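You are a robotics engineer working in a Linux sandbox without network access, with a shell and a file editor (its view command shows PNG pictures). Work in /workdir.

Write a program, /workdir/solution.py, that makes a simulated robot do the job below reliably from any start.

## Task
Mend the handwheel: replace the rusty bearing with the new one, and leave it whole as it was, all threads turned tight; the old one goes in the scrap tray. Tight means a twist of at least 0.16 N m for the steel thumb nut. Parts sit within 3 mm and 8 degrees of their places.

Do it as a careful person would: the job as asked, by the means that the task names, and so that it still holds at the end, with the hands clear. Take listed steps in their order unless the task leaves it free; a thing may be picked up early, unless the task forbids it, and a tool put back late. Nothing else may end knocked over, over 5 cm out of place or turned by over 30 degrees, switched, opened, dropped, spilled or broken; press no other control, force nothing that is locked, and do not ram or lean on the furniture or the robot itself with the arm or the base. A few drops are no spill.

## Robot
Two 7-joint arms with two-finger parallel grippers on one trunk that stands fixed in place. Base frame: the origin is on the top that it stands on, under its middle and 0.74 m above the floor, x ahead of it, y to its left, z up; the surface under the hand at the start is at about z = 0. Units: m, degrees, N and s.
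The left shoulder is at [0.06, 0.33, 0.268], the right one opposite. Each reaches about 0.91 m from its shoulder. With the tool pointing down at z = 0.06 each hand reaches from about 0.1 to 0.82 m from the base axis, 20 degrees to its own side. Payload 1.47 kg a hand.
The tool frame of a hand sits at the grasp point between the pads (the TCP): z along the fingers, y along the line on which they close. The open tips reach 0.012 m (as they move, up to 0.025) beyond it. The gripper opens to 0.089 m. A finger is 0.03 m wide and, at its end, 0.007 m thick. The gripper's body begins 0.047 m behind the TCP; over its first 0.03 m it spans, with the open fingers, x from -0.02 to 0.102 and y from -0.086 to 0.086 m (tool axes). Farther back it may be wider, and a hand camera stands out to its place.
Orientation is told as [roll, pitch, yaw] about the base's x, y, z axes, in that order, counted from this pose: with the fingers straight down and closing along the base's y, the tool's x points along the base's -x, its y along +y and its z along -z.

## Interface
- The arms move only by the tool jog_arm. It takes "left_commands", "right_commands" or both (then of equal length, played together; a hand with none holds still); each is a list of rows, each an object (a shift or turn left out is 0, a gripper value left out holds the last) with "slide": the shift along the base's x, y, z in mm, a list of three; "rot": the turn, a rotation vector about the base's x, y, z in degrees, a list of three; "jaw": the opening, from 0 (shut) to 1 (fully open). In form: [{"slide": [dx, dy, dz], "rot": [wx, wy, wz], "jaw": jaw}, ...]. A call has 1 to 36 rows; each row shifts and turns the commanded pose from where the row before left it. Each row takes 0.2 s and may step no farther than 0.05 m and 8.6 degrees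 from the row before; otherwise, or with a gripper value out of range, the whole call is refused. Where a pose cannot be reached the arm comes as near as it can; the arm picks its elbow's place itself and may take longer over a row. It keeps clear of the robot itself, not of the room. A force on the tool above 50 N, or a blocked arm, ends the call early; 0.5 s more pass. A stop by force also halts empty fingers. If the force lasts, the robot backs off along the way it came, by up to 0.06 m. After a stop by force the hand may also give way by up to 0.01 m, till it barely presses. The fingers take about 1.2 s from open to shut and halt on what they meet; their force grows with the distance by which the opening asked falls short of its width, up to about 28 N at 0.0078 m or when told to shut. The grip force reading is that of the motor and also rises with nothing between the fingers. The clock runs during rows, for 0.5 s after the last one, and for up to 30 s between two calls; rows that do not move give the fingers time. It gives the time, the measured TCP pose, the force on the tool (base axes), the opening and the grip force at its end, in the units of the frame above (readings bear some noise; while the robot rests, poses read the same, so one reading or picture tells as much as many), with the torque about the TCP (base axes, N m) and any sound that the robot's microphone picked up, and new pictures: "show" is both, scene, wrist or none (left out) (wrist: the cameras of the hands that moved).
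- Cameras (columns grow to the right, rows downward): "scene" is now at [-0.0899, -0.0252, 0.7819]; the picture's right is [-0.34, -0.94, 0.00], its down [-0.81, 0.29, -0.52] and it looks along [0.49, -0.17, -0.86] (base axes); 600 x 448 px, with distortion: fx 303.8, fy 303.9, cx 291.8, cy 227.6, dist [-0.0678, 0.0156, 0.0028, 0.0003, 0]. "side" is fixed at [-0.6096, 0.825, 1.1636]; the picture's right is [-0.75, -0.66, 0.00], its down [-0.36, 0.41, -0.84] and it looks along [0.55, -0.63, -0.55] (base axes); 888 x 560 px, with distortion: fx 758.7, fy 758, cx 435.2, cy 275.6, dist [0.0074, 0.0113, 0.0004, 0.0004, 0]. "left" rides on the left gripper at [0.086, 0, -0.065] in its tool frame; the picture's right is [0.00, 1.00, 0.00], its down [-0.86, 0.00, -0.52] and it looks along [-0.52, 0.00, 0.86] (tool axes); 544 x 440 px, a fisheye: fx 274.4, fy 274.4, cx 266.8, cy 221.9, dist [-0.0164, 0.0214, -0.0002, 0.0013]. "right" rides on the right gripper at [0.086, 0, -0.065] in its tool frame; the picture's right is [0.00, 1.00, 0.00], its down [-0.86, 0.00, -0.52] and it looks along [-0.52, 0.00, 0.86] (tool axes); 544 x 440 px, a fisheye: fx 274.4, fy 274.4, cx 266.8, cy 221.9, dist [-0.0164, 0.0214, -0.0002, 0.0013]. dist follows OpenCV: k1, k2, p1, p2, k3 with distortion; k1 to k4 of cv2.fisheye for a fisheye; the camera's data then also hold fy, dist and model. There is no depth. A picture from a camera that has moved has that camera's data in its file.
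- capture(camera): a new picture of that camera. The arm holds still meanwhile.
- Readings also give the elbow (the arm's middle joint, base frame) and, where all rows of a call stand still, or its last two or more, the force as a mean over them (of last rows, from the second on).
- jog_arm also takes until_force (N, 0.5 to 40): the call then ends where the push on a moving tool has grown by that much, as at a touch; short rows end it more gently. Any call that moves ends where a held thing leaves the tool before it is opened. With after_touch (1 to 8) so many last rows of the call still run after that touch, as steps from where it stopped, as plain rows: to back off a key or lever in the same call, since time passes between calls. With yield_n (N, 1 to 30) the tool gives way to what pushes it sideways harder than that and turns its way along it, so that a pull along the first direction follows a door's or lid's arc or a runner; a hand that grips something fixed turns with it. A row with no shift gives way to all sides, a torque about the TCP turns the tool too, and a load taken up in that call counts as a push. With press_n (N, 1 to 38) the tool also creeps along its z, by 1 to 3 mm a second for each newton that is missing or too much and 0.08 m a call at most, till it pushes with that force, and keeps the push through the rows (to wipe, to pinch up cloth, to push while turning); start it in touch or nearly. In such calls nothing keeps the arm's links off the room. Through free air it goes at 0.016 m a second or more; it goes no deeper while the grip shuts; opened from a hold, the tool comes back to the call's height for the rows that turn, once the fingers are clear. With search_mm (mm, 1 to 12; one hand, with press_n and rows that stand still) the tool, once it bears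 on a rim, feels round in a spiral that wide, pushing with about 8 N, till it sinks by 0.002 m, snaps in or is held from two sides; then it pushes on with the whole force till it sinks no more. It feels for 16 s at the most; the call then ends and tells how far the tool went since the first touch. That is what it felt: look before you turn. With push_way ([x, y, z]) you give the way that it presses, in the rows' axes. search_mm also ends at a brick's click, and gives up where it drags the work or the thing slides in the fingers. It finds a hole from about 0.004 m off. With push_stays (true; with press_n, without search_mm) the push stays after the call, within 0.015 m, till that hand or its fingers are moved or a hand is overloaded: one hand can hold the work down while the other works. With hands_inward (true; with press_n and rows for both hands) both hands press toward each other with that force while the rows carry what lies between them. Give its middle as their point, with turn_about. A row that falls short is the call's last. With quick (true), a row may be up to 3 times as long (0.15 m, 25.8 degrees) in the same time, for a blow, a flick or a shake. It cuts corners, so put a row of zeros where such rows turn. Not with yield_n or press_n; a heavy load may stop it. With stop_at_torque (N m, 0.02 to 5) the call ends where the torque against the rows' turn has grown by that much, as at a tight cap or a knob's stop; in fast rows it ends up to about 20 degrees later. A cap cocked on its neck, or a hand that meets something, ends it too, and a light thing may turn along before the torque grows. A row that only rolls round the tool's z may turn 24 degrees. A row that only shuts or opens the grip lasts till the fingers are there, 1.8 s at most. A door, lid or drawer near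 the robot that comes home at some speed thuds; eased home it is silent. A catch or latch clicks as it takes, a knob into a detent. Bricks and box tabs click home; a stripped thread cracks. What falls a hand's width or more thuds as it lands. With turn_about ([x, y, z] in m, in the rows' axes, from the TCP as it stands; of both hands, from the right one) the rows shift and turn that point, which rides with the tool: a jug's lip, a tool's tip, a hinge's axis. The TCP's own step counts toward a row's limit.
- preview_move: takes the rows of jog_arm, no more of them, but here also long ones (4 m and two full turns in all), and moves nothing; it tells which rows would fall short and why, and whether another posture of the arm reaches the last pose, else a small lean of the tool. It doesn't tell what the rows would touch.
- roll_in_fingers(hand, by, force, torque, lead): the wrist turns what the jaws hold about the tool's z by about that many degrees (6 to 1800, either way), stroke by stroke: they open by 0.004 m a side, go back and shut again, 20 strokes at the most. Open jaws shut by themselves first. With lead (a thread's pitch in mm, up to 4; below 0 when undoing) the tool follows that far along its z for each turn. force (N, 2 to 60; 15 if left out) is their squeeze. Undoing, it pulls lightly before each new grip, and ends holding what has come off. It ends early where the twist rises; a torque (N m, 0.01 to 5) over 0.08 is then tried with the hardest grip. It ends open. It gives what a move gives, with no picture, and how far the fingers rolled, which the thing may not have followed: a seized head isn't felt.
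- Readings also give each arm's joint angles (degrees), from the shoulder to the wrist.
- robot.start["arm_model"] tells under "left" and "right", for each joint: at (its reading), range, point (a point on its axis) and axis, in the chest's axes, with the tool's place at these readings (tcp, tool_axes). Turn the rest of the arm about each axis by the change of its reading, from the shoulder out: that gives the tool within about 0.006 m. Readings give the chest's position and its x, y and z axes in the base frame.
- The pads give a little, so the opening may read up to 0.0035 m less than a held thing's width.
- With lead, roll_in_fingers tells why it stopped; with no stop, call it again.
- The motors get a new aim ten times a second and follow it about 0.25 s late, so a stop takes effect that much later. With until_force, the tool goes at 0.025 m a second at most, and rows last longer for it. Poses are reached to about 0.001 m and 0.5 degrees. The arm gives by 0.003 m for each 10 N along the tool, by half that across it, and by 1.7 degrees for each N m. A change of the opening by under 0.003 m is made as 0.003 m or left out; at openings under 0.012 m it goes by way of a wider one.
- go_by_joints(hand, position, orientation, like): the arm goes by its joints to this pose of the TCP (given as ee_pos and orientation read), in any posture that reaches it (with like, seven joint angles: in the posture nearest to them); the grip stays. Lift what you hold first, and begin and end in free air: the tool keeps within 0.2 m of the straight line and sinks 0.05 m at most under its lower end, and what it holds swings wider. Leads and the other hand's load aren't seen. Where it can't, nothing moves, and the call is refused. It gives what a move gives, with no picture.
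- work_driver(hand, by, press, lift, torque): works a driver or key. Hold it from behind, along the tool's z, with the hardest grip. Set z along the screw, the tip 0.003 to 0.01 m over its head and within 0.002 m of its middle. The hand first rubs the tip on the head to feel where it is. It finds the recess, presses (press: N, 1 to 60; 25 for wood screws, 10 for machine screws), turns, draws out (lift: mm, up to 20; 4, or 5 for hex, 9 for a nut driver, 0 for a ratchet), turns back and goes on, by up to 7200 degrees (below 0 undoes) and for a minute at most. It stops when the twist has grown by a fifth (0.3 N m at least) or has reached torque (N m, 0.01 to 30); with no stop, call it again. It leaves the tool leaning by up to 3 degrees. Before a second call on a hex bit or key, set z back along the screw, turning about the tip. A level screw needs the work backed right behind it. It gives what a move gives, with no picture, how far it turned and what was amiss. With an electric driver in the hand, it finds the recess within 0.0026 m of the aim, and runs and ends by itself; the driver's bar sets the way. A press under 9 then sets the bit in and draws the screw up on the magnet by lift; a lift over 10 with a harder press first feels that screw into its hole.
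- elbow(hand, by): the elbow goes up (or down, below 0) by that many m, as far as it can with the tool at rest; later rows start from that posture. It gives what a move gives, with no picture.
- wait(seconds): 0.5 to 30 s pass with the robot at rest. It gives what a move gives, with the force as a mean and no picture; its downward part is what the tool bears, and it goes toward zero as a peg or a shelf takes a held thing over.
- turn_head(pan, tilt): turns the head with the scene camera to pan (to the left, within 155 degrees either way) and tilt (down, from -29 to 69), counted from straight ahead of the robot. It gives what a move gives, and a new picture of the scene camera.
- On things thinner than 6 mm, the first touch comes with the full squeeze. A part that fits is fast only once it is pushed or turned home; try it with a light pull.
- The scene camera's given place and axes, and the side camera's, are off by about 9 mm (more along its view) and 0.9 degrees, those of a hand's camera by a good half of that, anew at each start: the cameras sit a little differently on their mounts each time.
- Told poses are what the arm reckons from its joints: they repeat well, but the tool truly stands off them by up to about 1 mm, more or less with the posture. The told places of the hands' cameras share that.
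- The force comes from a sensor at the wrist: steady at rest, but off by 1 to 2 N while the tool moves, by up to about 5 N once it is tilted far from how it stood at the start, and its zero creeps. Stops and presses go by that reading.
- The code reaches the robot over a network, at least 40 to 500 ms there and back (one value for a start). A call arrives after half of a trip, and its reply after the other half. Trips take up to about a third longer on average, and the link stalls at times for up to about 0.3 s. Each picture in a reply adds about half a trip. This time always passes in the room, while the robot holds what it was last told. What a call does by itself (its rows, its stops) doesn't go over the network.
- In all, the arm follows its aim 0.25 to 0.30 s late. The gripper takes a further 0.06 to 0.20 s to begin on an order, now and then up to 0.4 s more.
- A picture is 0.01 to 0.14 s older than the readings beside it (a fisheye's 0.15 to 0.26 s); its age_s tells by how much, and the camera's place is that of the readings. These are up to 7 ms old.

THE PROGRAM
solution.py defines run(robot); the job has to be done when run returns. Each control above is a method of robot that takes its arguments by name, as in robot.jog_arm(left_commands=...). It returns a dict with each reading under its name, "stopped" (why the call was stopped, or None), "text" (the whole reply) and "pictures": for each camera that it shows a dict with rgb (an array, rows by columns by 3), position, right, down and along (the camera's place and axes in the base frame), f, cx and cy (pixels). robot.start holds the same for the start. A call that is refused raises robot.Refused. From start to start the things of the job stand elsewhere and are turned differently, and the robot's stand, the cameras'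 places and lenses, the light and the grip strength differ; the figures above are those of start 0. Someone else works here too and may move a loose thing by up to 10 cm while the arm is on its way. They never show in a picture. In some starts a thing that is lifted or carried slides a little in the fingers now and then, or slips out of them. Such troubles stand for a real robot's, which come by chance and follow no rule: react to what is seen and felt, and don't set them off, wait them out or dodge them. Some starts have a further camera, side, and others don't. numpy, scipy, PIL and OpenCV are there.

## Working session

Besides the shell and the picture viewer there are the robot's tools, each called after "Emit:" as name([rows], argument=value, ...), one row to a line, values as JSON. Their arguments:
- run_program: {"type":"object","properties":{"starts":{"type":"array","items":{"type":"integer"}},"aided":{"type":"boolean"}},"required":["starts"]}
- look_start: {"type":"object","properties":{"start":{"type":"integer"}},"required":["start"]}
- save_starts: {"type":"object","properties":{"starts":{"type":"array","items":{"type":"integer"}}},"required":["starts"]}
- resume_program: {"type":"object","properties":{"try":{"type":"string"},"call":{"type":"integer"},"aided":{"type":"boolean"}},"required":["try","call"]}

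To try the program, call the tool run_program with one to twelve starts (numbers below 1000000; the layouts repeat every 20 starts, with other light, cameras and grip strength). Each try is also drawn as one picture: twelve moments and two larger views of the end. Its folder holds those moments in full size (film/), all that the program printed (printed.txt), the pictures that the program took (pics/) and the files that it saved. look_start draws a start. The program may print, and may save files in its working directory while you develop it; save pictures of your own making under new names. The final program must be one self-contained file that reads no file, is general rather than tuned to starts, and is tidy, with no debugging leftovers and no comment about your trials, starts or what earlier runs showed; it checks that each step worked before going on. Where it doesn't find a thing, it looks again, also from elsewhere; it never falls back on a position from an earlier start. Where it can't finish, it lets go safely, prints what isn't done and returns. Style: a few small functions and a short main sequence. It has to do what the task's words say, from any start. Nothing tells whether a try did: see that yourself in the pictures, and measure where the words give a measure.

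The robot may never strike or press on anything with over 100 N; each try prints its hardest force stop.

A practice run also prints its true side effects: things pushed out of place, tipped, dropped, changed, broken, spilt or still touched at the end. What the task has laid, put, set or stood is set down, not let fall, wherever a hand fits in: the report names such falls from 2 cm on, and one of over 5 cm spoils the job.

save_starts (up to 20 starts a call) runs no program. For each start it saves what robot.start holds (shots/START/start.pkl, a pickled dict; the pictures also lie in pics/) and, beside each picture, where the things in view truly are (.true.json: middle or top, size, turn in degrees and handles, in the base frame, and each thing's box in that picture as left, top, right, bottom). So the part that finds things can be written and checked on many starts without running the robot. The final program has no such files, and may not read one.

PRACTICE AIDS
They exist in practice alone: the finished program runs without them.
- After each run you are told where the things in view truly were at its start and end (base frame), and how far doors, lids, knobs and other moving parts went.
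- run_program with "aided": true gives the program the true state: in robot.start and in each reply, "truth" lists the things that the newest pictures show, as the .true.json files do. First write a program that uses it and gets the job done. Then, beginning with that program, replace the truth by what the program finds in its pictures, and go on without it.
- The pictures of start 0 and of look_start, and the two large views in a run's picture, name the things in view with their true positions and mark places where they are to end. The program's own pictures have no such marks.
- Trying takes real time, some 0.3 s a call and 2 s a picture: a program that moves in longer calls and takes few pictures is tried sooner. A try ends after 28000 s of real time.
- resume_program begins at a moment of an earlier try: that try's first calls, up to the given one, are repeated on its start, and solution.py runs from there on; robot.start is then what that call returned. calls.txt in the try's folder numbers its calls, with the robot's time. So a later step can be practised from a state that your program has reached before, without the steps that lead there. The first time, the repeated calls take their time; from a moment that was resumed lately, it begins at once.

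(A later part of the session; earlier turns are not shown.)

Emit:
run_program(starts=[58,66,67,68,69,70], aided=true)

```text
start 58: the program ran to its end; ended at 633 s after 394 calls; force stops 0; side effects: none; picture: runs/038_start58/film.png
truly, at the start (base frame, m): new bearing middle [0.324, -0.06, 0.007], turned 106.0 degrees; graduated dial middle [0.232, -0.13, 0.086], turned -90.0 degrees; red handwheel middle [0.232, -0.13, 0.13], turned -90.0 degrees; brass washer middle [0.232, -0.13, 0.125], turned -90.0 degrees; steel thumb nut middle [0.232, -0.13, 0.136], turned -90.0 degrees; rusty bearing middle [0.232, -0.13, 0.057], turned -90.0 degrees; scrap tray top [0.31, -0.261, 0.004], turned -78.0 degrees; handwheel leaflet middle [0.533, -0.059, 0.133], turned -88.0 degrees; scrap tray middle [0.31, -0.261, 0.012], turned 102.0 degrees; short spacer middle [0.282, 0.245, 0.012], turned -90.0 degrees
truly, at the end (base frame, m): new bearing middle [0.324, -0.06, 0.007], turned 106.0 degrees; graduated dial middle [0.232, -0.13, 0.086], turned -88.0 degrees; red handwheel middle [0.249, -0.322, 0.039], turned 1.0 degrees; brass washer middle [0.221, 0.05, 0.003], turned -97.0 degrees; steel thumb nut middle [0.3, 0.051, 0.009], turned -151.0 degrees; scrap tray top [0.31, -0.261, 0.004], turned -78.0 degrees; scrap tray middle [0.31, -0.261, 0.012], turned 102.0 degrees; handwheel leaflet middle [0.533, -0.059, 0.133], turned -88.0 degrees
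PUT wheel stud TRUE [0.184, -0.081, 0.068] yaw -45.0 tilt 52 z [-0.011, 0.148]
Trying again: TEST.
FETCHED TRUE [0.341, 0.169, 0.034] yaw 30.0 tilt 0 z [0.0, 0.068]
PUT wheel stud TRUE [0.272, -0.099, 0.121] yaw 26.0 tilt 30 z [0.045, 0.196]
Trying again: TEST.
FETCHED TRUE [0.34, 0.17, 0.034] yaw 30.0 tilt 0 z [0.0, 0.068]
PUT wheel tray TRUE [0.249, -0.322, 0.039] yaw 1.0 tilt 12 z [-0.016, 0.095]
Trying again: TEST.
FAILED the hand finds no room round the wheel TRUE [0.249, -0.322, 0.039] yaw 1.0 tilt 12 z [-0.016, 0.095]

start 66: the program ran to its end; ended at 409 s after 237 calls; force stops 0; side effects: none; picture: runs/038_start66/film.png
truly, at the start (base frame, m): new bearing middle [0.238, -0.01, 0.007], turned -114.0 degrees; graduated dial middle [0.282, 0.07, 0.086], turned -90.0 degrees; red handwheel middle [0.282, 0.07, 0.13], turned -90.0 degrees; brass washer middle [0.282, 0.07, 0.125], turned -90.0 degrees; steel thumb nut middle [0.282, 0.07, 0.136], turned -90.0 degrees; rusty bearing middle [0.282, 0.07, 0.057], turned -90.0 degrees; scrap tray top [0.452, -0.12, 0.004], turned 90.0 degrees; scrap tray middle [0.452, -0.12, 0.012], turned -90.0 degrees; handwheel leaflet middle [0.623, 0.062, 0.133], turned -88.0 degrees; short spacer middle [0.332, 0.445, 0.012], turned -90.0 degrees
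truly, at the end (base frame, m): new bearing middle [0.238, -0.01, 0.007], turned -114.0 degrees; graduated dial middle [0.282, 0.07, 0.086], turned -88.0 degrees; red handwheel middle [0.347, 0.076, 0.069], turned 66.0 degrees; brass washer middle [0.382, 0.23, 0.003], turned 18.0 degrees; steel thumb nut middle [0.28, -0.11, 0.009], turned -171.0 degrees; scrap tray top [0.452, -0.12, 0.004], turned 90.0 degrees; handwheel leaflet middle [0.623, 0.062, 0.133], turned -88.0 degrees; scrap tray middle [0.452, -0.12, 0.012], turned -90.0 degrees
PUT wheel stud TRUE [0.164, 0.127, 0.034] yaw 123.0 tilt 0 z [0.0, 0.068]
Trying again: TEST.
FETCHED TRUE [0.421, 0.351, 0.034] yaw 93.0 tilt 0 z [0.0, 0.068]
PUT wheel stud TRUE [0.347, 0.076, 0.069] yaw 66.0 tilt 53 z [-0.034, 0.172]
Trying again: TEST.
FAILED the wheel is nowhere to be seen TRUE [0.347, 0.076, 0.069] yaw 66.0 tilt 53 z [-0.034, 0.172]

start 67: the program crashed; ended at 1045 s after 611 calls; force stops 0; side effects: hw bearing is still touched; picture: runs/038_start67/film.png
truly, at the start (base frame, m): new bearing middle [0.218, -0.161, 0.007], turned -73.0 degrees; graduated dial middle [0.232, 0.12, 0.086], turned -90.0 degrees; red handwheel middle [0.232, 0.12, 0.13], turned -90.0 degrees; brass washer middle [0.232, 0.12, 0.125], turned -90.0 degrees; steel thumb nut middle [0.232, 0.12, 0.136], turned -90.0 degrees; rusty bearing middle [0.232, 0.12, 0.057], turned -90.0 degrees; scrap tray top [0.402, -0.07, 0.004], turned 90.0 degrees; scrap tray middle [0.402, -0.07, 0.012], turned -90.0 degrees; handwheel leaflet middle [0.524, 0.23, 0.133], turned -102.0 degrees
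truly, at the end (base frame, m): new bearing middle [0.218, -0.16, 0.338], turned -73.0 degrees; graduated dial middle [0.232, 0.12, 0.086], turned -93.0 degrees; red handwheel middle [0.321, 0.27, 0.034], turned -13.0 degrees; brass washer middle [0.28, -0.071, 0.003], turned -99.0 degrees; steel thumb nut middle [0.201, -0.051, 0.009], turned -176.0 degrees; rusty bearing middle [0.232, 0.12, 0.057], turned -90.0 degrees; scrap tray top [0.402, -0.07, 0.004], turned 90.0 degrees; scrap tray middle [0.402, -0.07, 0.012], turned -90.0 degrees
PUT wheel stud TRUE [0.183, 0.101, 0.117] yaw 19.0 tilt 24 z [0.046, 0.188]
Trying again: TEST.
FETCHED TRUE [0.321, 0.27, 0.034] yaw 18.0 tilt 0 z [0.0, 0.068]
PUT wheel stud TRUE [0.295, 0.159, 0.067] yaw 49.0 tilt 52 z [-0.021, 0.156]
Trying again: TEST.
FETCHED TRUE [0.321, 0.27, 0.034] yaw 137.0 tilt 0 z [0.0, 0.068]
PUT wheel tray TRUE [0.335, -0.136, 0.05] yaw 149.0 tilt 25 z [-0.023, 0.123]
Trying again: TEST.
FETCHED TRUE [0.321, 0.27, 0.034] yaw -13.0 tilt 0 z [0.0, 0.068]
Traceback (most recent call last):
  File "solution.py", line 1199, in run
    try: _run(Spy(robot))
         ~~~~^^^^^^^^^^^^
  File "solution.py", line 1250, in _run
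    job.carry(part, job.park); g = Grip.planned(part, -45); yaw = job.plan(g, part.top)[1]
    ~~~~~~~~~^^^^^^^^^^^^^^^^
  File "solution.py", line 1210, in g
    try: return f(*a, **k)
                ~^^^^^^^^^
  File "solution.py", line 1065, in carry
    return deliver(part)
  File "solution.py", line 1158, in g
    return after(f, self, *a, **k)
  File "solution.py", line 1176, in _say
    print('==', f.__name__, *[getattr(x, 'name', '') for x in a]); return f(j, *a, **k)
                                                                          ~^^^^^^^^^^^^
  File "solution.py", line 924, in park
    top, yaw = self.plan(hand.grip, spots, leans=ROCK if part.upturned else ())
               ~~~~~~~~~^^^^^^^^^^^^^^^^^^^^^^^^^^^^^^^^^^^^^^^^^^^^^^^^^^^^^^^
  File "solution.py", line 1158, in g
    return after(f, self, *a, **k)
  File "solution.py", line 1174, in _plan
    t = time.time(); r = f(j, grip, tops, *a, **k); print(' PLAN', grip.part.name, r[0], 'yaw %.0f swing %.0f' % (r[1], r[1] - outward(r[0])), '%.1fs' % (time.time() - t)); return r
                         ~^^^^^^^^^^^^^^^^^^^^^^^^
  File "solution.py", line 838, in plan
    raise NoRoom(f"the hand finds no room for the {part.name}")
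<run_path>.NoRoom: the hand finds no room for the new bearing

start 68: the program ran to its end; ended at 245 s after 134 calls; force stops 0; side effects: none; picture: runs/038_start68/film.png
truly, at the start (base frame, m): new bearing middle [0.357, -0.009, 0.007], turned 178.0 degrees; graduated dial middle [0.282, 0.07, 0.086], turned -90.0 degrees; red handwheel middle [0.282, 0.07, 0.13], turned -90.0 degrees; brass washer middle [0.282, 0.07, 0.125], turned -90.0 degrees; steel thumb nut middle [0.282, 0.07, 0.136], turned -90.0 degrees; rusty bearing middle [0.282, 0.07, 0.057], turned -90.0 degrees; scrap tray top [0.452, -0.12, 0.004], turned 90.0 degrees; scrap tray middle [0.452, -0.12, 0.012], turned -90.0 degrees; handwheel leaflet middle [0.538, 0.188, 0.133], turned -90.0 degrees
truly, at the end (base frame, m): new bearing middle [0.357, -0.009, 0.007], turned 178.0 degrees; graduated dial middle [0.282, 0.07, 0.086], turned -90.0 degrees; red handwheel middle [0.293, -0.037, 0.036], turned -26.0 degrees; brass washer middle [0.179, -0.071, 0.003], turned 126.0 degrees; steel thumb nut middle [0.278, -0.117, 0.009], turned 179.0 degrees; scrap tray top [0.452, -0.12, 0.004], turned 90.0 degrees; scrap tray middle [0.452, -0.12, 0.012], turned -90.0 degrees; handwheel leaflet middle [0.538, 0.188, 0.133], turned -90.0 degrees
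PUT wheel stud TRUE [0.293, -0.037, 0.036] yaw -26.0 tilt 8 z [-0.009, 0.081]
Trying again: TEST.
FAILED the hand finds no room round the wheel TRUE [0.293, -0.037, 0.036] yaw -26.0 tilt 8 z [-0.009, 0.081]

start 69: the program ran to its end; ended at 242 s after 134 calls; force stops 0; side effects: none; picture: runs/038_start69/film.png
truly, at the start (base frame, m): new bearing middle [0.227, -0.042, 0.007], turned 33.0 degrees; graduated dial middle [0.282, 0.07, 0.086], turned -90.0 degrees; red handwheel middle [0.282, 0.07, 0.13], turned -90.0 degrees; brass washer middle [0.282, 0.07, 0.125], turned -90.0 degrees; steel thumb nut middle [0.282, 0.07, 0.136], turned -90.0 degrees; rusty bearing middle [0.282, 0.07, 0.057], turned -90.0 degrees; scrap tray top [0.353, -0.079, 0.004], turned -118.0 degrees; scrap tray middle [0.353, -0.079, 0.012], turned 62.0 degrees; handwheel leaflet middle [0.567, -0.003, 0.133], turned -87.0 degrees
truly, at the end (base frame, m): new bearing middle [0.222, -0.046, 0.007], turned 31.0 degrees; graduated dial middle [0.282, 0.07, 0.086], turned -90.0 degrees; red handwheel middle [0.195, -0.064, 0.012], turned -95.0 degrees; brass washer middle [0.4, 0.329, 0.003], turned -85.0 degrees; steel thumb nut middle [0.36, 0.23, 0.009], turned -64.0 degrees; rusty bearing middle [0.282, 0.07, 0.057], turned -90.0 degrees; scrap tray top [0.353, -0.079, 0.004], turned -118.0 degrees; scrap tray middle [0.353, -0.079, 0.012], turned 62.0 degrees; handwheel leaflet middle [0.567, -0.003, 0.133], turned -87.0 degrees
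PUT wheel stud TRUE [0.195, -0.064, 0.012] yaw -95.0 tilt 160 z [-0.049, 0.074]
Trying again: TEST.
FAILED the hand finds no room round the wheel TRUE [0.195, -0.064, 0.012] yaw -95.0 tilt 160 z [-0.049, 0.074]

start 70: the program ran to its end; ended at 1662 s after 1007 calls; force stops 0; side effects: none; picture: runs/038_start70/film.png
truly, at the start (base frame, m): new bearing middle [0.372, 0.028, 0.007], turned -74.0 degrees; graduated dial middle [0.282, 0.07, 0.086], turned -90.0 degrees; red handwheel middle [0.282, 0.07, 0.13], turned -90.0 degrees; brass washer middle [0.282, 0.07, 0.125], turned -90.0 degrees; steel thumb nut middle [0.282, 0.07, 0.136], turned -90.0 degrees; rusty bearing middle [0.282, 0.07, 0.057], turned -90.0 degrees; scrap tray top [0.452, -0.12, 0.004], turned 90.0 degrees; scrap tray middle [0.452, -0.12, 0.012], turned -90.0 degrees; handwheel leaflet middle [0.639, 0.143, 0.133], turned -89.0 degrees
truly, at the end (base frame, m): new bearing middle [0.372, 0.028, 0.007], turned -74.0 degrees; graduated dial middle [0.282, 0.07, 0.086], turned -89.0 degrees; red handwheel middle [0.25, 0.147, 0.067], turned 84.0 degrees; brass washer middle [0.38, 0.23, 0.003], turned -72.0 degrees; steel thumb nut middle [0.281, -0.109, 0.009], turned -169.0 degrees; scrap tray top [0.452, -0.12, 0.004], turned 90.0 degrees; brass gear middle [0.242, 0.46, 0.012], turned -90.0 degrees; short spacer middle [0.332, 0.445, 0.012], turned -90.0 degrees; black gear middle [0.237, 0.545, 0.021], turned -90.0 degrees; steel gear middle [0.327, 0.535, 0.012], turned -90.0 degrees; handwheel leaflet middle [0.639, 0.143, 0.133], turned -89.0 degrees; scrap tray middle [0.452, -0.12, 0.012], turned -90.0 degrees; cream gear middle [0.437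, 0.55, 0.009], turned -90.0 degrees
PUT wheel stud TRUE [0.25, 0.147, 0.067] yaw 84.0 tilt 50 z [-0.026, 0.161]
Trying again: TEST.
Trying again: the hand did not get to [0.234 0.207 0.11 ].
Trying again: the hand did not get to [0.234 0.207 0.11 ].
Trying again: the hand did not get to [0.234 0.207 0.109].
Trying again: the hand did not get to [0.233 0.206 0.109].
Trying again: the hand did not get to [0.234 0.207 0.11 ].
Trying again: the hand did not get to [0.234 0.206 0.11 ].
Trying again: the hand did not get to [0.234 0.206 0.111].
Trying again: the hand did not get to [0.234 0.207 0.109].
Trying again: the hand did not get to [0.234 0.207 0.109].
Trying again: the hand did not get to [0.233 0.207 0.109].
Trying again: the hand did not get to [0.233 0.206 0.111].
Trying again: the hand did not get to [0.234 0.206 0.11 ].
Trying again: the hand did not get to [0.233 0.206 0.11 ].
Trying again: the hand did not get to [0.233 0.206 0.11 ].
FAILED the wheel keeps getting away TRUE [0.25, 0.147, 0.067] yaw 84.0 tilt 50 z [-0.026, 0.161]
```

```bash
cd /workdir && grep "TILTED" runs/038_start*/log.txt | sed 's/ z \[[^]]*\]//g' | cut -c1-170 | awk '!s[$1 $4]++' | head -20; tail -n 400 runs/038_start67/log.txt | sed -n '/== reach new/,$p' | cut -c1-300 | awk '!/preview/ || n++<4' | head -40; grep -B3 -m1 "did not get to" runs/038_start70/log.txt | cut -c1-330
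```

```text
runs/038_start58/log.txt: TILTED m0.73 [ 0.1922 -0.0934  0.0556] [ 0.1831 -0.0832  0.0661] tilt 52.3 TRUE [0.184, -0.081, 0.068] yaw -45.0 tilt 52
runs/038_start66/log.txt: TILTED m0.57 [0.3278 0.0862 0.01  ] [0.3144 0.0803 0.0191] tilt 58.2 TRUE [0.347, 0.076, 0.069] yaw 66.0 tilt 53
runs/038_start67/log.txt: TILTED m0.79 [0.1872 0.1082 0.0986] [0.182  0.1038 0.1144] tilt 23.3 TRUE [0.183, 0.101, 0.117] yaw 19.0 tilt 24
runs/038_start67/log.txt: TILTED m0.74 [0.2825 0.1521 0.0554] [0.2939 0.1592 0.0662] tilt 51.4 TRUE [0.295, 0.159, 0.067] yaw 49.0 tilt 52
runs/038_start67/log.txt: TILTED m0.84 [ 0.3413 -0.1321  0.033 ] [ 0.3353 -0.1352  0.0488] tilt 23.1 TRUE [0.335, -0.136, 0.05] yaw 149.0 tilt 25
runs/038_start70/log.txt: TILTED m0.78 [0.255  0.1321 0.0563] [0.25   0.1444 0.0672] tilt 50.7 TRUE [0.25, 0.147, 0.067] yaw 84.0 tilt 50
runs/038_start70/log.txt: TILTED m0.75 [0.2556 0.1318 0.0569] [0.2504 0.1442 0.0677] tilt 51.1 TRUE [0.25, 0.147, 0.067] yaw 84.0 tilt 50
runs/038_start70/log.txt: TILTED m0.78 [0.2554 0.1321 0.0561] [0.2502 0.1444 0.067 ] tilt 50.6 TRUE [0.25, 0.147, 0.067] yaw 84.0 tilt 50
runs/038_start70/log.txt: TILTED m0.78 [0.2552 0.132  0.0559] [0.2499 0.1442 0.0668] tilt 50.6 TRUE [0.25, 0.147, 0.067] yaw 84.0 tilt 50
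runs/038_start70/log.txt: TILTED m0.78 [0.2553 0.1321 0.0562] [0.2501 0.1443 0.0671] tilt 50.5 TRUE [0.25, 0.147, 0.067] yaw 84.0 tilt 50
runs/038_start70/log.txt: TILTED m0.78 [0.2555 0.1324 0.056 ] [0.2503 0.1446 0.067 ] tilt 50.2 TRUE [0.25, 0.147, 0.067] yaw 84.0 tilt 50
runs/038_start70/log.txt: TILTED m0.78 [0.2558 0.1321 0.0574] [0.2507 0.1443 0.0683] tilt 50.3 TRUE [0.25, 0.147, 0.067] yaw 84.0 tilt 50
runs/038_start70/log.txt: TILTED m0.78 [0.2551 0.1323 0.0553] [0.2499 0.1445 0.0662] tilt 50.6 TRUE [0.25, 0.147, 0.067] yaw 84.0 tilt 50
== reach new bearing 
  #546 1006s jog1  jaw0.058 p[0.3229, 0.2815, 0.2095] o[0.1, 0.1, 77.3] F[0.1, 0.2, 0.7] M[-0.01, 0.0, -0.02] g0.0585 J[31, -43, -18, 154, -13, 68, -80] 
 PLAN new bearing [ 0.2178 -0.1566  0.014 ] yaw 93 swing -15 0.4s
  #549 1010s jog16  p[0.2175, -0.1472, 0.2099] o[-0.2, 30.1, 92.9] F[-0.2, -0.7, 0.3] M[0.12, -0.05, 0.01] g0.0585 J[59, -8, 12, 139, 27, 21, -38] 
 LOCATE new bearing #550 [ 0.2178 -0.1566  0.014 ] -> [ 0.2187 -0.1594  0.014 ] 0.0 m1.00 TRUE [0.218, -0.161, 0.007] yaw -73.0 tilt 0 z [0.0, 0.014]
  #551 1013s jog6  p[0.2179, -0.1505, 0.0676] o[-0.2, 30.1, 92.9] F[-0.3, -0.3, 0.2] M[0.08, -0.05, 0.01] g0.0585 J[54, 16, 25, 136, 72, -2, -83] 
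 LOCATE new bearing #552 [ 0.2187 -0.1594  0.014 ] -> [ 0.2184 -0.1595  0.014 ] 0.0 m1.00 TRUE [0.218, -0.161, 0.007] yaw -73.0 tilt 0 z [0.0, 0.014]
  #553 1014s jog2  p[0.2189, -0.1505, 0.0481] o[0.4, 30.0, 93.3] F[0.1, -0.7, 0.3] M[0.12, -0.01, -0.02] g0.0585 J[46, 22, 33, 132, 83, -6, -97] 
  #554 1016s jog3 until_force=5 p[0.218, -0.1501, 0.0341] o[0.4, 30.0, 93.2] F[0.2, -0.2, 0.4] M[0.06, -0.01, -0.02] g0.0585 J[50, 25, 30, 127, 104, -6, -119] 
  #555 1017s jog3 until_force=4 p[0.2177, -0.1505, 0.0282] o[0.5, 30.0, 93.3] F[-0.5, -0.9, 0.6] M[0.17, -0.08, 0.02] g0.0585 J[53, 26, 26, 126, 108, -4, -122] 
  #556 1019s jog1  jaw0.000 p[0.2173, -0.1503, 0.0283] o[0.3, 29.9, 93.3] F[0.0, -0.7, 0.4] M[0.1, -0.07, 0.01] g0.0408 J[54, 25, 26, 126, 109, -4, -122] 
== lift new bearing
  #557 1022s jog8  p[0.2174, -0.1502, 0.2104] o[-0.2, 29.9, 93.0] F[-0.2, -0.5, -1.1] M[0.1, -0.04, 0.0] g0.0408 J[6, 39, 89, 110, 124, -47, -151] 
== park new bearing
== unwind
  #558 1024s jog10  p[0.2173, -0.1499, 0.3601] o[-0.2, 29.9, 93.0] F[0.1, -0.1, -1.4] M[0.01, -0.01, -0.03] g0.0408 J[12, 40, 98, 85, 131, -70, -161] 
  REFUSED go_by_joints it found no way there; nothing moved
  #559 1028s jog10  p[0.2174, -0.1499, 0.36] o[-0.2, 29.9, 93.0] F[0.1, -0.1, -1.2] M[0.04, -0.02, -0.03] g0.0408 J[12, 40, 98, 85, 131, -70, -161] 
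  REFUSED go_by_joints it found no way there; nothing moved
  #560 1030s jog10  p[0.2174, -0.1499, 0.36] o[-0.2, 29.9, 93.0] F[0.3, -0.2, -1.4] M[0.04, 0.02, -0.05] g0.0408 J[12, 40, 98, 85, 131, -70, -161] 
  REFUSED go_by_joints it found no way there; nothing moved
  #561 preview left hand would fall short: row 5, 6, 7, 8, 9, 10, 11, 12, 13, 14 (row 5: the arm would meet the other arm; short by 0.005 m and 15.0 degrees; another posture of the arm reaches the last pose)
  #562 preview left hand would fall short: row 11, 12, 13, 14, 15, 16, 17, 18 (row 11: joint 5, 6 at its end (1 is at the shoulder); short by 0.001 m and 21.0 degrees; another posture of the arm reaches the last pose)
  #563 preview left hand would fall short: row 5, 6, 7, 8, 9, 10, 11, 12, 13, 14 (row 5: joint 6 at its end (1 is at the shoulder); short by 0.007 m and 21.0 degrees; another posture of the arm reaches the last pose)
  #564 preview left hand would fall short: row 9, 10, 11, 12, 13, 14, 15, 16, 17, 18 (row 9: joint 5, 6 at its end (1 is at the shoulder); short by 0.001 m and 25.0 degrees; another posture of the arm reaches the last pose)
  #190 341s jog25  p[0.2343, 0.2069, 0.3098] o[0.2, 29.6, 50.1] F[-0.1, 0.5, 0.8] M[-0.02, -0.05, 0.02] g0.0504 J[58, -58, -34, 144, 2, 90, -90] 
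  #191 343s jog8  p[0.2341, 0.2065, 0.1829] o[-27.3, 29.7, 50.3] F[0.7, -0.4, 0.1] M[0.04, 0.08, -0.05] g0.0504 J[34, -96, -55, 181, -24, 70, -92] left hand out of reach, approached as far as the arm can: row 5 (row 5: joint 4 at its end (1 is at the shoulder); short by 0.015 m and 3.0 degrees)
  #192 344s jog4  p[0.2346, 0.2067, 0.1776] o[-28.4, 29.9, 50.2] F[0.6, -0.4, 0.3] M[0.07, 0.07, -0.04] g0.0504 J[37, -107, -67, 181, -39, 77, -83] left hand out of reach, approached as far as the arm can: row 1 (row 1: joint 4 at its end (1 is at the shoulder); short by 0.02 m and 4.0 degrees)
Trying again: the hand did not get to [0.234 0.207 0.11 ].
```

```bash
cd /workdir && wc -l main.py && sed -n 1,400p main.py
```

```text
1123 main.py
"""Mend the handwheel: strip the spindle, scrap the rusty bearing and build it up again on the new one.

The left arm does the work by its wrist camera, with the right arm raised out of its way.
Lengths are in m, angles in degrees and places in the base frame.
"""
from contextlib import suppress
from dataclasses import dataclass, replace
from itertools import chain, product
from operator import itemgetter

import cv2
import numpy as np
from scipy.optimize import differential_evolution, least_squares
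from scipy.spatial.transform import Rotation

UP = np.array([0.0, 0.0, 1.0])
SHOULDER = np.array([0.06, 0.33, 0.268])
RIGHT_SHOULDER = SHOULDER * [1, -1, 1]
TRAVEL = 0.21      # height of the hand at which a carried part clears the handwheel
OVERHEAD = 0.31    # height of the hand at which it clears everything on the bench
STUD_TOP = 0.138
TRAY_FLOOR = 0.004
LEAD = 0.00125     # of the nut's thread
STROKE = 220       # turn of the wrist for each grip on the nut
TIGHT = 0.25       # N m, safely over the 0.16 asked for
ROCK = -25, 65     # leans of the hand that give a part a quarter turn
SWINGS = np.arange(-135, 136, 15)    # turns of the wrist that are tried
LOOKOUTS = np.array([[0.30, 0.0], [0.30, -0.12], [0.34, 0.20], [0.20, -0.14], [0.38, 0.06], [0.42, 0.40], [0.38, -0.24]])
CELL = 0.0025
GRID = np.mgrid[-0.12:0.76:CELL, -0.55:0.55:CELL, 0:1][..., 0].transpose(1, 2, 0)

# Middle and spread of each colour: logs of red/green, blue/green and brightness, less those of the table.
TABLE = (0, 0, 0), (0.09, 0.09, 0.6)
STEEL = (0.2, 0.15, 0.85), (0.11, 0.11, 0.8)
BRASS = (0.35, -0.6, 0.5), (0.15, 0.6, 1.1)
RED = (0.8, 0.06, -0.25), (0.3, 0.14, 0.65)
BLACK = (0.19, 0.19, -0.1), (0.1, 0.12, 0.8)
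RUST = (0.8, -0.37, -0.45), (0.28, 0.27, 0.7)
OCHRE = (0.47, -0.9, 0.1), (0.13, 0.55, 0.75)


class Trouble(Exception):
    """A step did not work out."""


class Mishap(Trouble):
    """Something that is worth another try."""


class Missed(Mishap):
    """The hand did not get where it should."""


class NoRoom(Trouble):
    """The hand does not fit in."""


# ---------------------------------------------------------------- the things on the bench

def ring(radius, z=0.0, tube=0.0, n=48):
    """Outline of a circle: rows of point, tangent and the signed radius of a tube round it."""
    angle = np.linspace(0, 2 * np.pi, n, endpoint=False)
    c, s, zero = np.cos(angle), np.sin(angle), np.zeros(n)
    return np.c_[radius * c, radius * s, zero + z, -s, c, zero, zero + tube]


def line(start, end, tube=0.0, n=10):
    return np.c_[np.linspace(start, end, n), np.tile(np.subtract(end, start), (n, 1)), np.full(n, tube)]


def wheel_outline():
    spokes = [heading(turn)[:, 0] for turn in (0, 120, 240)]
    return np.vstack([piece for side in (1, -1) for piece in (
        ring(0.0622, tube=side * 0.0078),
        line([0.0622, 0, 0.03], [0.0622, 0, 0.044], side * 0.007),
        *(line(0.024 * way, 0.05 * way, side * 0.006, 6) for way in spokes))])


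def tray_outline():
    corners = np.array([[1, 1, 0], [-1, 1, 0], [-1, -1, 0], [1, -1, 0]]) * [0.055, 0.045, 0]
    return np.vstack([line(a, b, n=20)[2:-2] for a, b in zip(corners, np.roll(corners, 1, axis=0))])


@dataclass(eq=False)
class Thing:
    name: str
    colour: tuple
    face: tuple                  # inner and outer radius of its top face (the wheel: of its rim)
    radius: float
    height: float                # of that face over its foot
    seat: float = 0.0            # height of that face on the spindle
    depth: float = 0.0           # how far below that face the finger tips take it
    lean: float = 0.0            # of the hand, so that the palm stays off the spindle
    keyed: bool = False          # whether it has to go back turned as it was
    outline: np.ndarray = None   # given for things that are not round
    underside: tuple = None      # radius and level of the rim that shows upside down, if the two sides differ
    top: np.ndarray = None       # where the middle of that face was last known to be
    turn: float = 0.0
    first_turn: float = None
    mounted: bool = False
    upturned: bool = False

    def __post_init__(self):
        self.round = self.outline is None
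        self.beside = 1.08 * self.radius + 0.003                 # radius of a ring just outside it
        self.width = 2 * self.radius if self.round else 0.034    # the wheel is held by its hub,
        self.off_middle = 0.0 if self.round else 0.012           # in the gaps beside the crank's spoke

    def edges(self, eye):
        """The edges that show from this place, given in the thing's own axes."""
        if not self.round:
            return self.outline
        bore = self.face[0] - 0.0005
        foot, hole = ring(self.radius, 0.0005 - self.height), ring(bore, -self.height, n=24)
        crossing = hole[:, :2] + (eye[:2] - hole[:, :2]) * self.height / (eye[2] + self.height)
        return np.vstack([self.rims(), foot[foot[:, :2] @ eye[:2] > self.radius ** 2],
                          hole[np.linalg.norm(crossing, axis=1) < bore]])

    def rims(self):
        return np.vstack([ring(*self.underside) if self.upturned else ring(self.face[1]), ring(self.face[0], n=24)])


def make_things():
    return (
        Thing("nut", STEEL, (0.005, 0.0154), 0.016, 0.0175, 0.145, 0.0135, underside=(0.0154, -0.0055)),
        Thing("washer", BRASS, (0.0051, 0.0145), 0.015, 0.005, 0.127, 0.006),
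        Thing("wheel", RED, (0.056, 0.068), 0.07, 0.0168, 0.1128, 0.011, keyed=True, outline=wheel_outline()),
        Thing("dial", STEEL, (0.008, 0.0255), 0.029, 0.02, 0.096, 0.016, keyed=True, underside=(0.0285, 0)),
        Thing("collar", BLACK, (0.0082, 0.0145), 0.015, 0.012, 0.076, 0.0105),
        Thing("rusty bearing", RUST, (0.008, 0.0207), 0.021, 0.014, 0.064, 0.008, 30),
        Thing("new bearing", STEEL, (0.008, 0.0205), 0.021, 0.014, 0.064, 0.008, 30),
        Thing("tray", OCHRE, (0.022, 0.042), 0.068, 0.024, outline=tray_outline()))


# ---------------------------------------------------------------- seeing

def unit(v):
    return v / np.linalg.norm(v, axis=-1, keepdims=True)


def apart(a, b):
    """Level distance between places."""
    return np.linalg.norm(a[..., :2] - b[..., :2], axis=-1)


def nearest_turn(yaw, to):
    return to + (yaw - to + 180) % 360 - 180


def log_colour(rgb):
    r, g, b = np.moveaxis(np.log(rgb + 6), -1, 0)
    return np.stack([r - g, b - g, g], axis=-1)


def project(picture, mount, points):
    """Pixels of points in a fisheye picture; mount corrects the camera's place, axes and focal length."""
    told = np.array([picture[key] for key in ("right", "down", "along")])
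    local = ((points - picture["position"]) @ told.T - mount[:3]) @ Rotation.from_rotvec(mount[3:6]).as_matrix()
    r = np.hypot(local[..., 0], local[..., 1]) + 1e-9
    angle = np.arctan2(r, local[..., 2])
    scale = (1 + mount[6]) * angle / r * np.polyval([*picture["dist"][::-1], 1], angle ** 2)
    return local[..., :2] * scale[..., None] * [picture["f"], picture["fy"]] + [picture["cx"], picture["cy"]]


class View:
    """A picture of the wrist camera."""

    def __init__(self, picture, mount):
        self.picture, self.mount = picture, mount
        self.eye = picture["position"] + mount[:3] @ [picture[key] for key in ("right", "down", "along")]
        self.rgb = cv2.GaussianBlur(picture["rgb"].astype(np.float32), (0, 0), 0.7)
        lit = log_colour(self.rgb[self.rgb[..., 1] > 25])
        tint = lit[:, :2].max(axis=1)
        self.table = np.median(lit[tint <= np.percentile(tint, 25)], axis=0)

    def colours(self, points):
        pixels = project(self.picture, self.mount, points).astype(np.float32)
        return cv2.remap(self.rgb, pixels, None, cv2.INTER_LINEAR)

    def likeness(self, colour, points):
        """How well the points show this colour, from 0 to 1; an overexposed red or blue is not counted."""
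        rgb = self.colours(points)
        off = (log_colour(rgb) - self.table - colour[0]) / colour[1]
        off[..., :2] *= rgb[..., ::2] < 245
        return np.clip(2.5 - 2 * abs(off).max(axis=-1), 0, 1)

    def shows(self, points):
        """Which points fall in the part of the picture that the black fingers leave free."""
        pixels = project(self.picture, self.mount, points)
        return (abs(pixels - [272, 120]) < [260, 120]).all(axis=-1) & (apart(pixels, np.array([272, 220])) < 300)

    def contrast(self, outline, tops, frames, pixels):
        """Mean strength of the edges along an outline, for each of several poses."""
        points = tops[:, None] + outline[:, :3] @ frames.transpose(0, 2, 1)
        rays = points - self.eye
        across = unit(np.cross(outline[:, 3:6] @ frames.transpose(0, 2, 1), rays))
        step = pixels * np.linalg.norm(rays, axis=-1, keepdims=True) / self.picture["f"]
        a, b = (self.colours(points + across * (outline[:, 6:] + side * step)) for side in (1, -1))
        return np.sqrt(np.linalg.norm(a - b, axis=-1)).mean(axis=1)

    def fit(self, thing, top, frame, spans, axes=np.eye(3), n=11):
        """Lay a thing's outline on the picture, within spans of three shifts, a pitch and a turn."""
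        steps = [np.linspace(-span, span, n if span else 1) for span in spans]
        grid, best = np.stack(np.meshgrid(*steps), axis=-1).reshape(-1, 5), np.zeros(5)
        coarse = 1.5 * max(spans[:3]) / n * self.picture["f"] / np.linalg.norm(top - self.eye)
        outline = thing.edges((self.eye - top) @ frame)
        for zoom in 0.4 ** np.arange(4):
            tries = best + zoom * grid
            frames = frame @ Rotation.from_euler("YZ", tries[:, 3:], degrees=True).as_matrix()
            scores = self.contrast(outline, top + tries[:, :3] @ axes, frames, max(1, zoom * coarse))
            best = tries[scores.argmax()]
        return top + best[:3] @ axes, best[3], best[4]

    def match(self, thing, top):
        """How well a level thing at this place explains the colours there."""
        face = np.stack([top + ring(r)[:, :3] for r in np.linspace(*thing.face, 6)[1:-1]])
        beside = ring(thing.beside)[None, :, :3]
        beside[beside @ (self.eye - top) > 0, 2] -= thing.height * thing.round
        return self.likeness(thing.colour, face).mean() - self.likeness(thing.colour, top + beside).mean()

    def locate(self, thing, top, turn):
        """Match, place and turn of a thing that lies close to the given ones."""
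        top, _, more = self.fit(thing, top, heading(turn), (0.008, 0.008, 0, 0, 0 if thing.round else 8), n=15)
        return self.match(thing, top), top, turn + more

    def side_up(self, part):
        """Whether a part close by lies upside down, and its place as such."""
        fits = []
        for upturned, weight in (False, 1), (True, 1.15):
            guess = replace(part, upturned=upturned)
            top = self.fit(guess, part.top, np.eye(3), (0.006, 0.006, 0, 0, 0))[0]
            fits.append((weight * self.contrast(guess.rims(), top[None], np.eye(3)[None], 1)[0], upturned, top))
        return max(fits, key=itemgetter(0))[1:]

    def numerals(self, dial, top):
        """The turn nearest to the dial's own at which a numeral stands on its side; there are ten all round."""
        angles = np.arctan2(*(self.eye - top)[1::-1]) + np.radians(np.arange(-54, 55))
        arc = top + dial.radius * np.c_[np.cos(angles), np.sin(angles), 0 * angles]
        shade = log_colour(self.colours(arc - np.linspace(0.011, 0.015, 5)[:, None, None] * UP))[..., 2].mean(axis=0)
        phase = np.angle(np.diff(shade, 2) * np.hanning(len(angles) - 2) @ np.exp(10j * angles[1:-1]), deg=True)
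        return nearest_turn(phase, 10 * dial.turn) / 10

    def find(self, thing, z, region):
        """Match, place and turn of what is most like a thing in a region, with its face at this height."""
        r = np.hypot(*np.mgrid[-34:35, -34:35]) * CELL
        face, beside = (thing.face[0] < r) & (r < thing.face[1]), abs(r - thing.beside) < CELL
        score = cv2.filter2D(self.likeness(thing.colour, GRID + z * UP), -1, face / face.sum() - beside / beside.sum())
        score *= disc(self.eye, 0.48) & (self.shows(GRID + z * UP) | (thing.colour is not BLACK))
        top, turn = GRID[region][score[region].argmax()] + z * UP, thing.turn
        if not thing.round:
            top = self.fit(thing, top, np.eye(3), (0.006, 0.006, 0, 0, 0))[0] if thing.keyed else top
            turn = self.fit(thing, top, np.eye(3), (0, 0, 0, 0, 180), n=121)[2]
        if thing.name == "wheel":
            crank = np.linspace([0.0622, 0, 0.015], [0.0622, 0, 0.048], 12)[None]
            turn = min(turn + np.array([0, 120, 240]), key=lambda t: self.colours(top + crank @ heading(t).T).mean())
        return self.locate(thing, top, turn)


def spot(thing, views, bare, region):
    """Strength and place of the patch of a thing's colour on the bare table that the views best agree on."""
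    patches = []
    for z in np.arange(0.005, 0.04, 0.008):
        points, votes, voters = GRID + z * UP, 0, 1
        for view in views:
            behind = view.eye + (points - view.eye) / (1 - z / view.eye[2])
            shown = view.shows(points) & bare[cells(behind)]
            votes, voters = votes + shown * view.likeness(thing.colour, points), voters + shown
        inner, outer = (cv2.GaussianBlur(votes / voters, (0, 0), size * thing.radius / CELL) for size in (0.4, 1.5))
        score = (inner - outer)[region]
        patches.append((score.max(), points[region][score.argmax()]))
    return max(patches, key=itemgetter(0))


def redness(views, points):
    """How well the views agree that the points are red."""
    shown = [view.shows(points) for view in views]
    return sum(seen * view.likeness(RED, points) for seen, view in zip(shown, views)) / (1 + sum(shown))


def tilted_pose(wheel, views):
    """Match, place and axes of the wheel near its noted place, whichever way it leans."""
    def misfit(x):
        tops, frames = x[:3].T, Rotation.from_euler("xyz", x[3:].T, degrees=True).as_matrix()
        edges = np.mean([view.contrast(wheel.outline, tops, frames, 3) for view in views], axis=0)
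        return -edges * redness(views, tops[:, None] + wheel.outline[:, :3] @ frames.transpose(0, 2, 1)).mean(axis=1)

    bounds = [*((middle - 0.04, middle + 0.04) for middle in wheel.top[:2]), (0.01, 0.17), (-55, 55), (-55, 55), (-70, 70)]
    x = differential_evolution(misfit, bounds, vectorized=True, updating="deferred", polish=False, seed=0, tol=0.002).x
    frame = Rotation.from_euler("xyz", x[3:], degrees=True).as_matrix()
    return redness(views, x[:3] + wheel.outline[None, :, :3] @ frame.T).mean(), x[:3], frame


def calibrate(views, wheel, nut):
    """The camera's mount and the spindle's place, from views of the handwheel all round."""
    marks = []
    for view in views:
        rim = view.fit(wheel, wheel.top, heading(wheel.turn), (0.014, 0.014, 0.01, 0, 0))[0]
        head = view.fit(nut, rim + (nut.seat - wheel.seat) * UP, np.eye(3), (0.003, 0.003, 0, 0, 0))[0]
        for thing, top in (wheel, rim), (nut, head):
            points = ring(thing.face[1], n=8)[:, :3] if thing is wheel else np.zeros((4, 3))
            marks.append((view.picture, points + thing.seat * UP, project(view.picture, view.mount, top + points)))

    def misfit(x):
        off = [project(picture, x[:7], points + [*x[7:], 0]) - seen for picture, points, seen in marks]
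        return np.r_[np.concatenate(off).ravel(), x[:7] / [0.004, 0.004, 0.004, 0.01, 0.01, 0.01, 0.01]]

    result = least_squares(misfit, np.r_[views[0].mount, wheel.top[:2]], x_scale=0.001, loss="soft_l1")
    return result.x[:7], np.r_[result.x[7:], 0], np.median(abs(result.fun))


# ---------------------------------------------------------------- moving

def heading(yaw):
    return Rotation.from_rotvec(np.multiply.outer(yaw, UP), degrees=True).as_matrix()


def attitude(yaw, lean):
    """Axes of the tool; a lean raises its camera."""
    return heading(yaw) @ Rotation.from_rotvec([0, lean, 0], degrees=True).as_matrix() * [-1, 1, -1]


def outward(place):
    """The yaw at which the wrist is in the middle of its range, with the hand at this place."""
    return 180 + np.degrees(np.arctan2(place[..., 1] - SHOULDER[1], place[..., 0] - SHOULDER[0]))


def strain(places, yaws, lean):
    """How awkward poses are: the wrist close to a shoulder, back by the mast or far out, twisted or folded."""
    wrists = places - 0.247 * attitude(yaws, lean)[..., 2]
    near = np.linalg.norm(wrists - SHOULDER, axis=1)
    far = np.linalg.norm(wrists + (TRAVEL - places[:, 2:]) * UP - SHOULDER, axis=1)
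    swings = np.radians(yaws - outward(places))
    return np.maximum(0, [0.1 * (0.33 - near), 0.25 - near, 0.3 * (0.28 - apart(wrists, RIGHT_SHOULDER)),
                          0.3 * (0.1 - wrists[:, 0]), far - 0.66, 0.001 * abs(swings), 0.02 * (abs(swings) - 1.9),
                          0.0004 * lean * np.cos(swings), 0.003 * (lean * np.cos(swings) - 32)]).sum(axis=0)


def tip_reach(gap):
    return np.interp(gap, [0, 0.03, 0.042, 0.058, 0.07, 0.089], [0.025, 0.0247, 0.0237, 0.0213, 0.0184, 0.012])


def rise(by):
    return {"slide": [0, 0, float(1000 * by)]}


def jaws(gap):
    return {"jaw": min(gap / 0.089, 1.0)}


def roll(by, step=22):
    n = int(np.ceil(abs(by) / step))
    return [{"rot": [0, 0, float(by / n)]}] * n


def raise_right_arm(robot):
    """Stand the right arm up over its shoulder, facing straight ahead, where it is off the walls."""
    model = robot.start["arm_model"]["right"]
    joints = [0, -25, 0, 55, 0, 70, robot.start["right_joint angles"][6]]
    place, axes = np.array(model["tcp"]), np.array(model["tool_axes"])
    for point, axis, at, joint in reversed(list(zip(model["point"], model["axis"], model["at"], joints))):
        turn = Rotation.from_rotvec(np.multiply(axis, joint - at), degrees=True)
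        place, axes = turn.apply(place - point) + point, turn.apply(axes)
    angles = Rotation.from_matrix(axes.T * [-1, 1, -1]).as_euler("xyz", degrees=True)
    reply = robot.go_by_joints(hand="right", position=(place + SHOULDER[2] * UP).tolist(),
                               orientation=angles.tolist(), like=joints)
    if reply["stopped"]:
        raise Trouble(f"the right arm did not get out of the way: {reply['stopped']}")


@dataclass
class Grip:
    """How a part sits in the hand."""
    part: Thing
    point: np.ndarray    # the middle of its top face, in the tool's axes
    lean: float          # the hand's lean at which it is level
    gap: float           # the opening that the fingers need room for
    twist: float = 0.0   # its turn less the hand's yaw

    @classmethod
    def planned(cls, part, lean=0.0):
        """Leaning fingers take a part nearer to their low corner, which has to stay off the table."""
        aside = lean and np.clip(0.015 - (part.height - part.depth) / abs(np.sin(np.radians(lean))), 0, 0.012)
        tips = np.array([-np.sign(lean) * aside, 0, tip_reach(part.width)])
        return cls(part, tips + [-part.off_middle, 0, part.depth] @ attitude(0, lean), lean, part.width + 0.012)

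    def hand_for(self, top, yaw):
        return top - attitude(yaw, self.lean) @ self.point


class Hand:
    """The left hand: its readings, its moves and its camera."""

    def __init__(self, robot):
        self.robot, self.mount, self.grip, self.shunned = robot, np.zeros(7), None, []
        self.fixed = np.zeros(GRID.shape[:2])    # heights of all that stays put on the bench
        self.read(robot.start)

    def read(self, reply):
        self.joints = reply["left_joint angles"]
        self.place = np.array(reply["left_ee_pos"])
```

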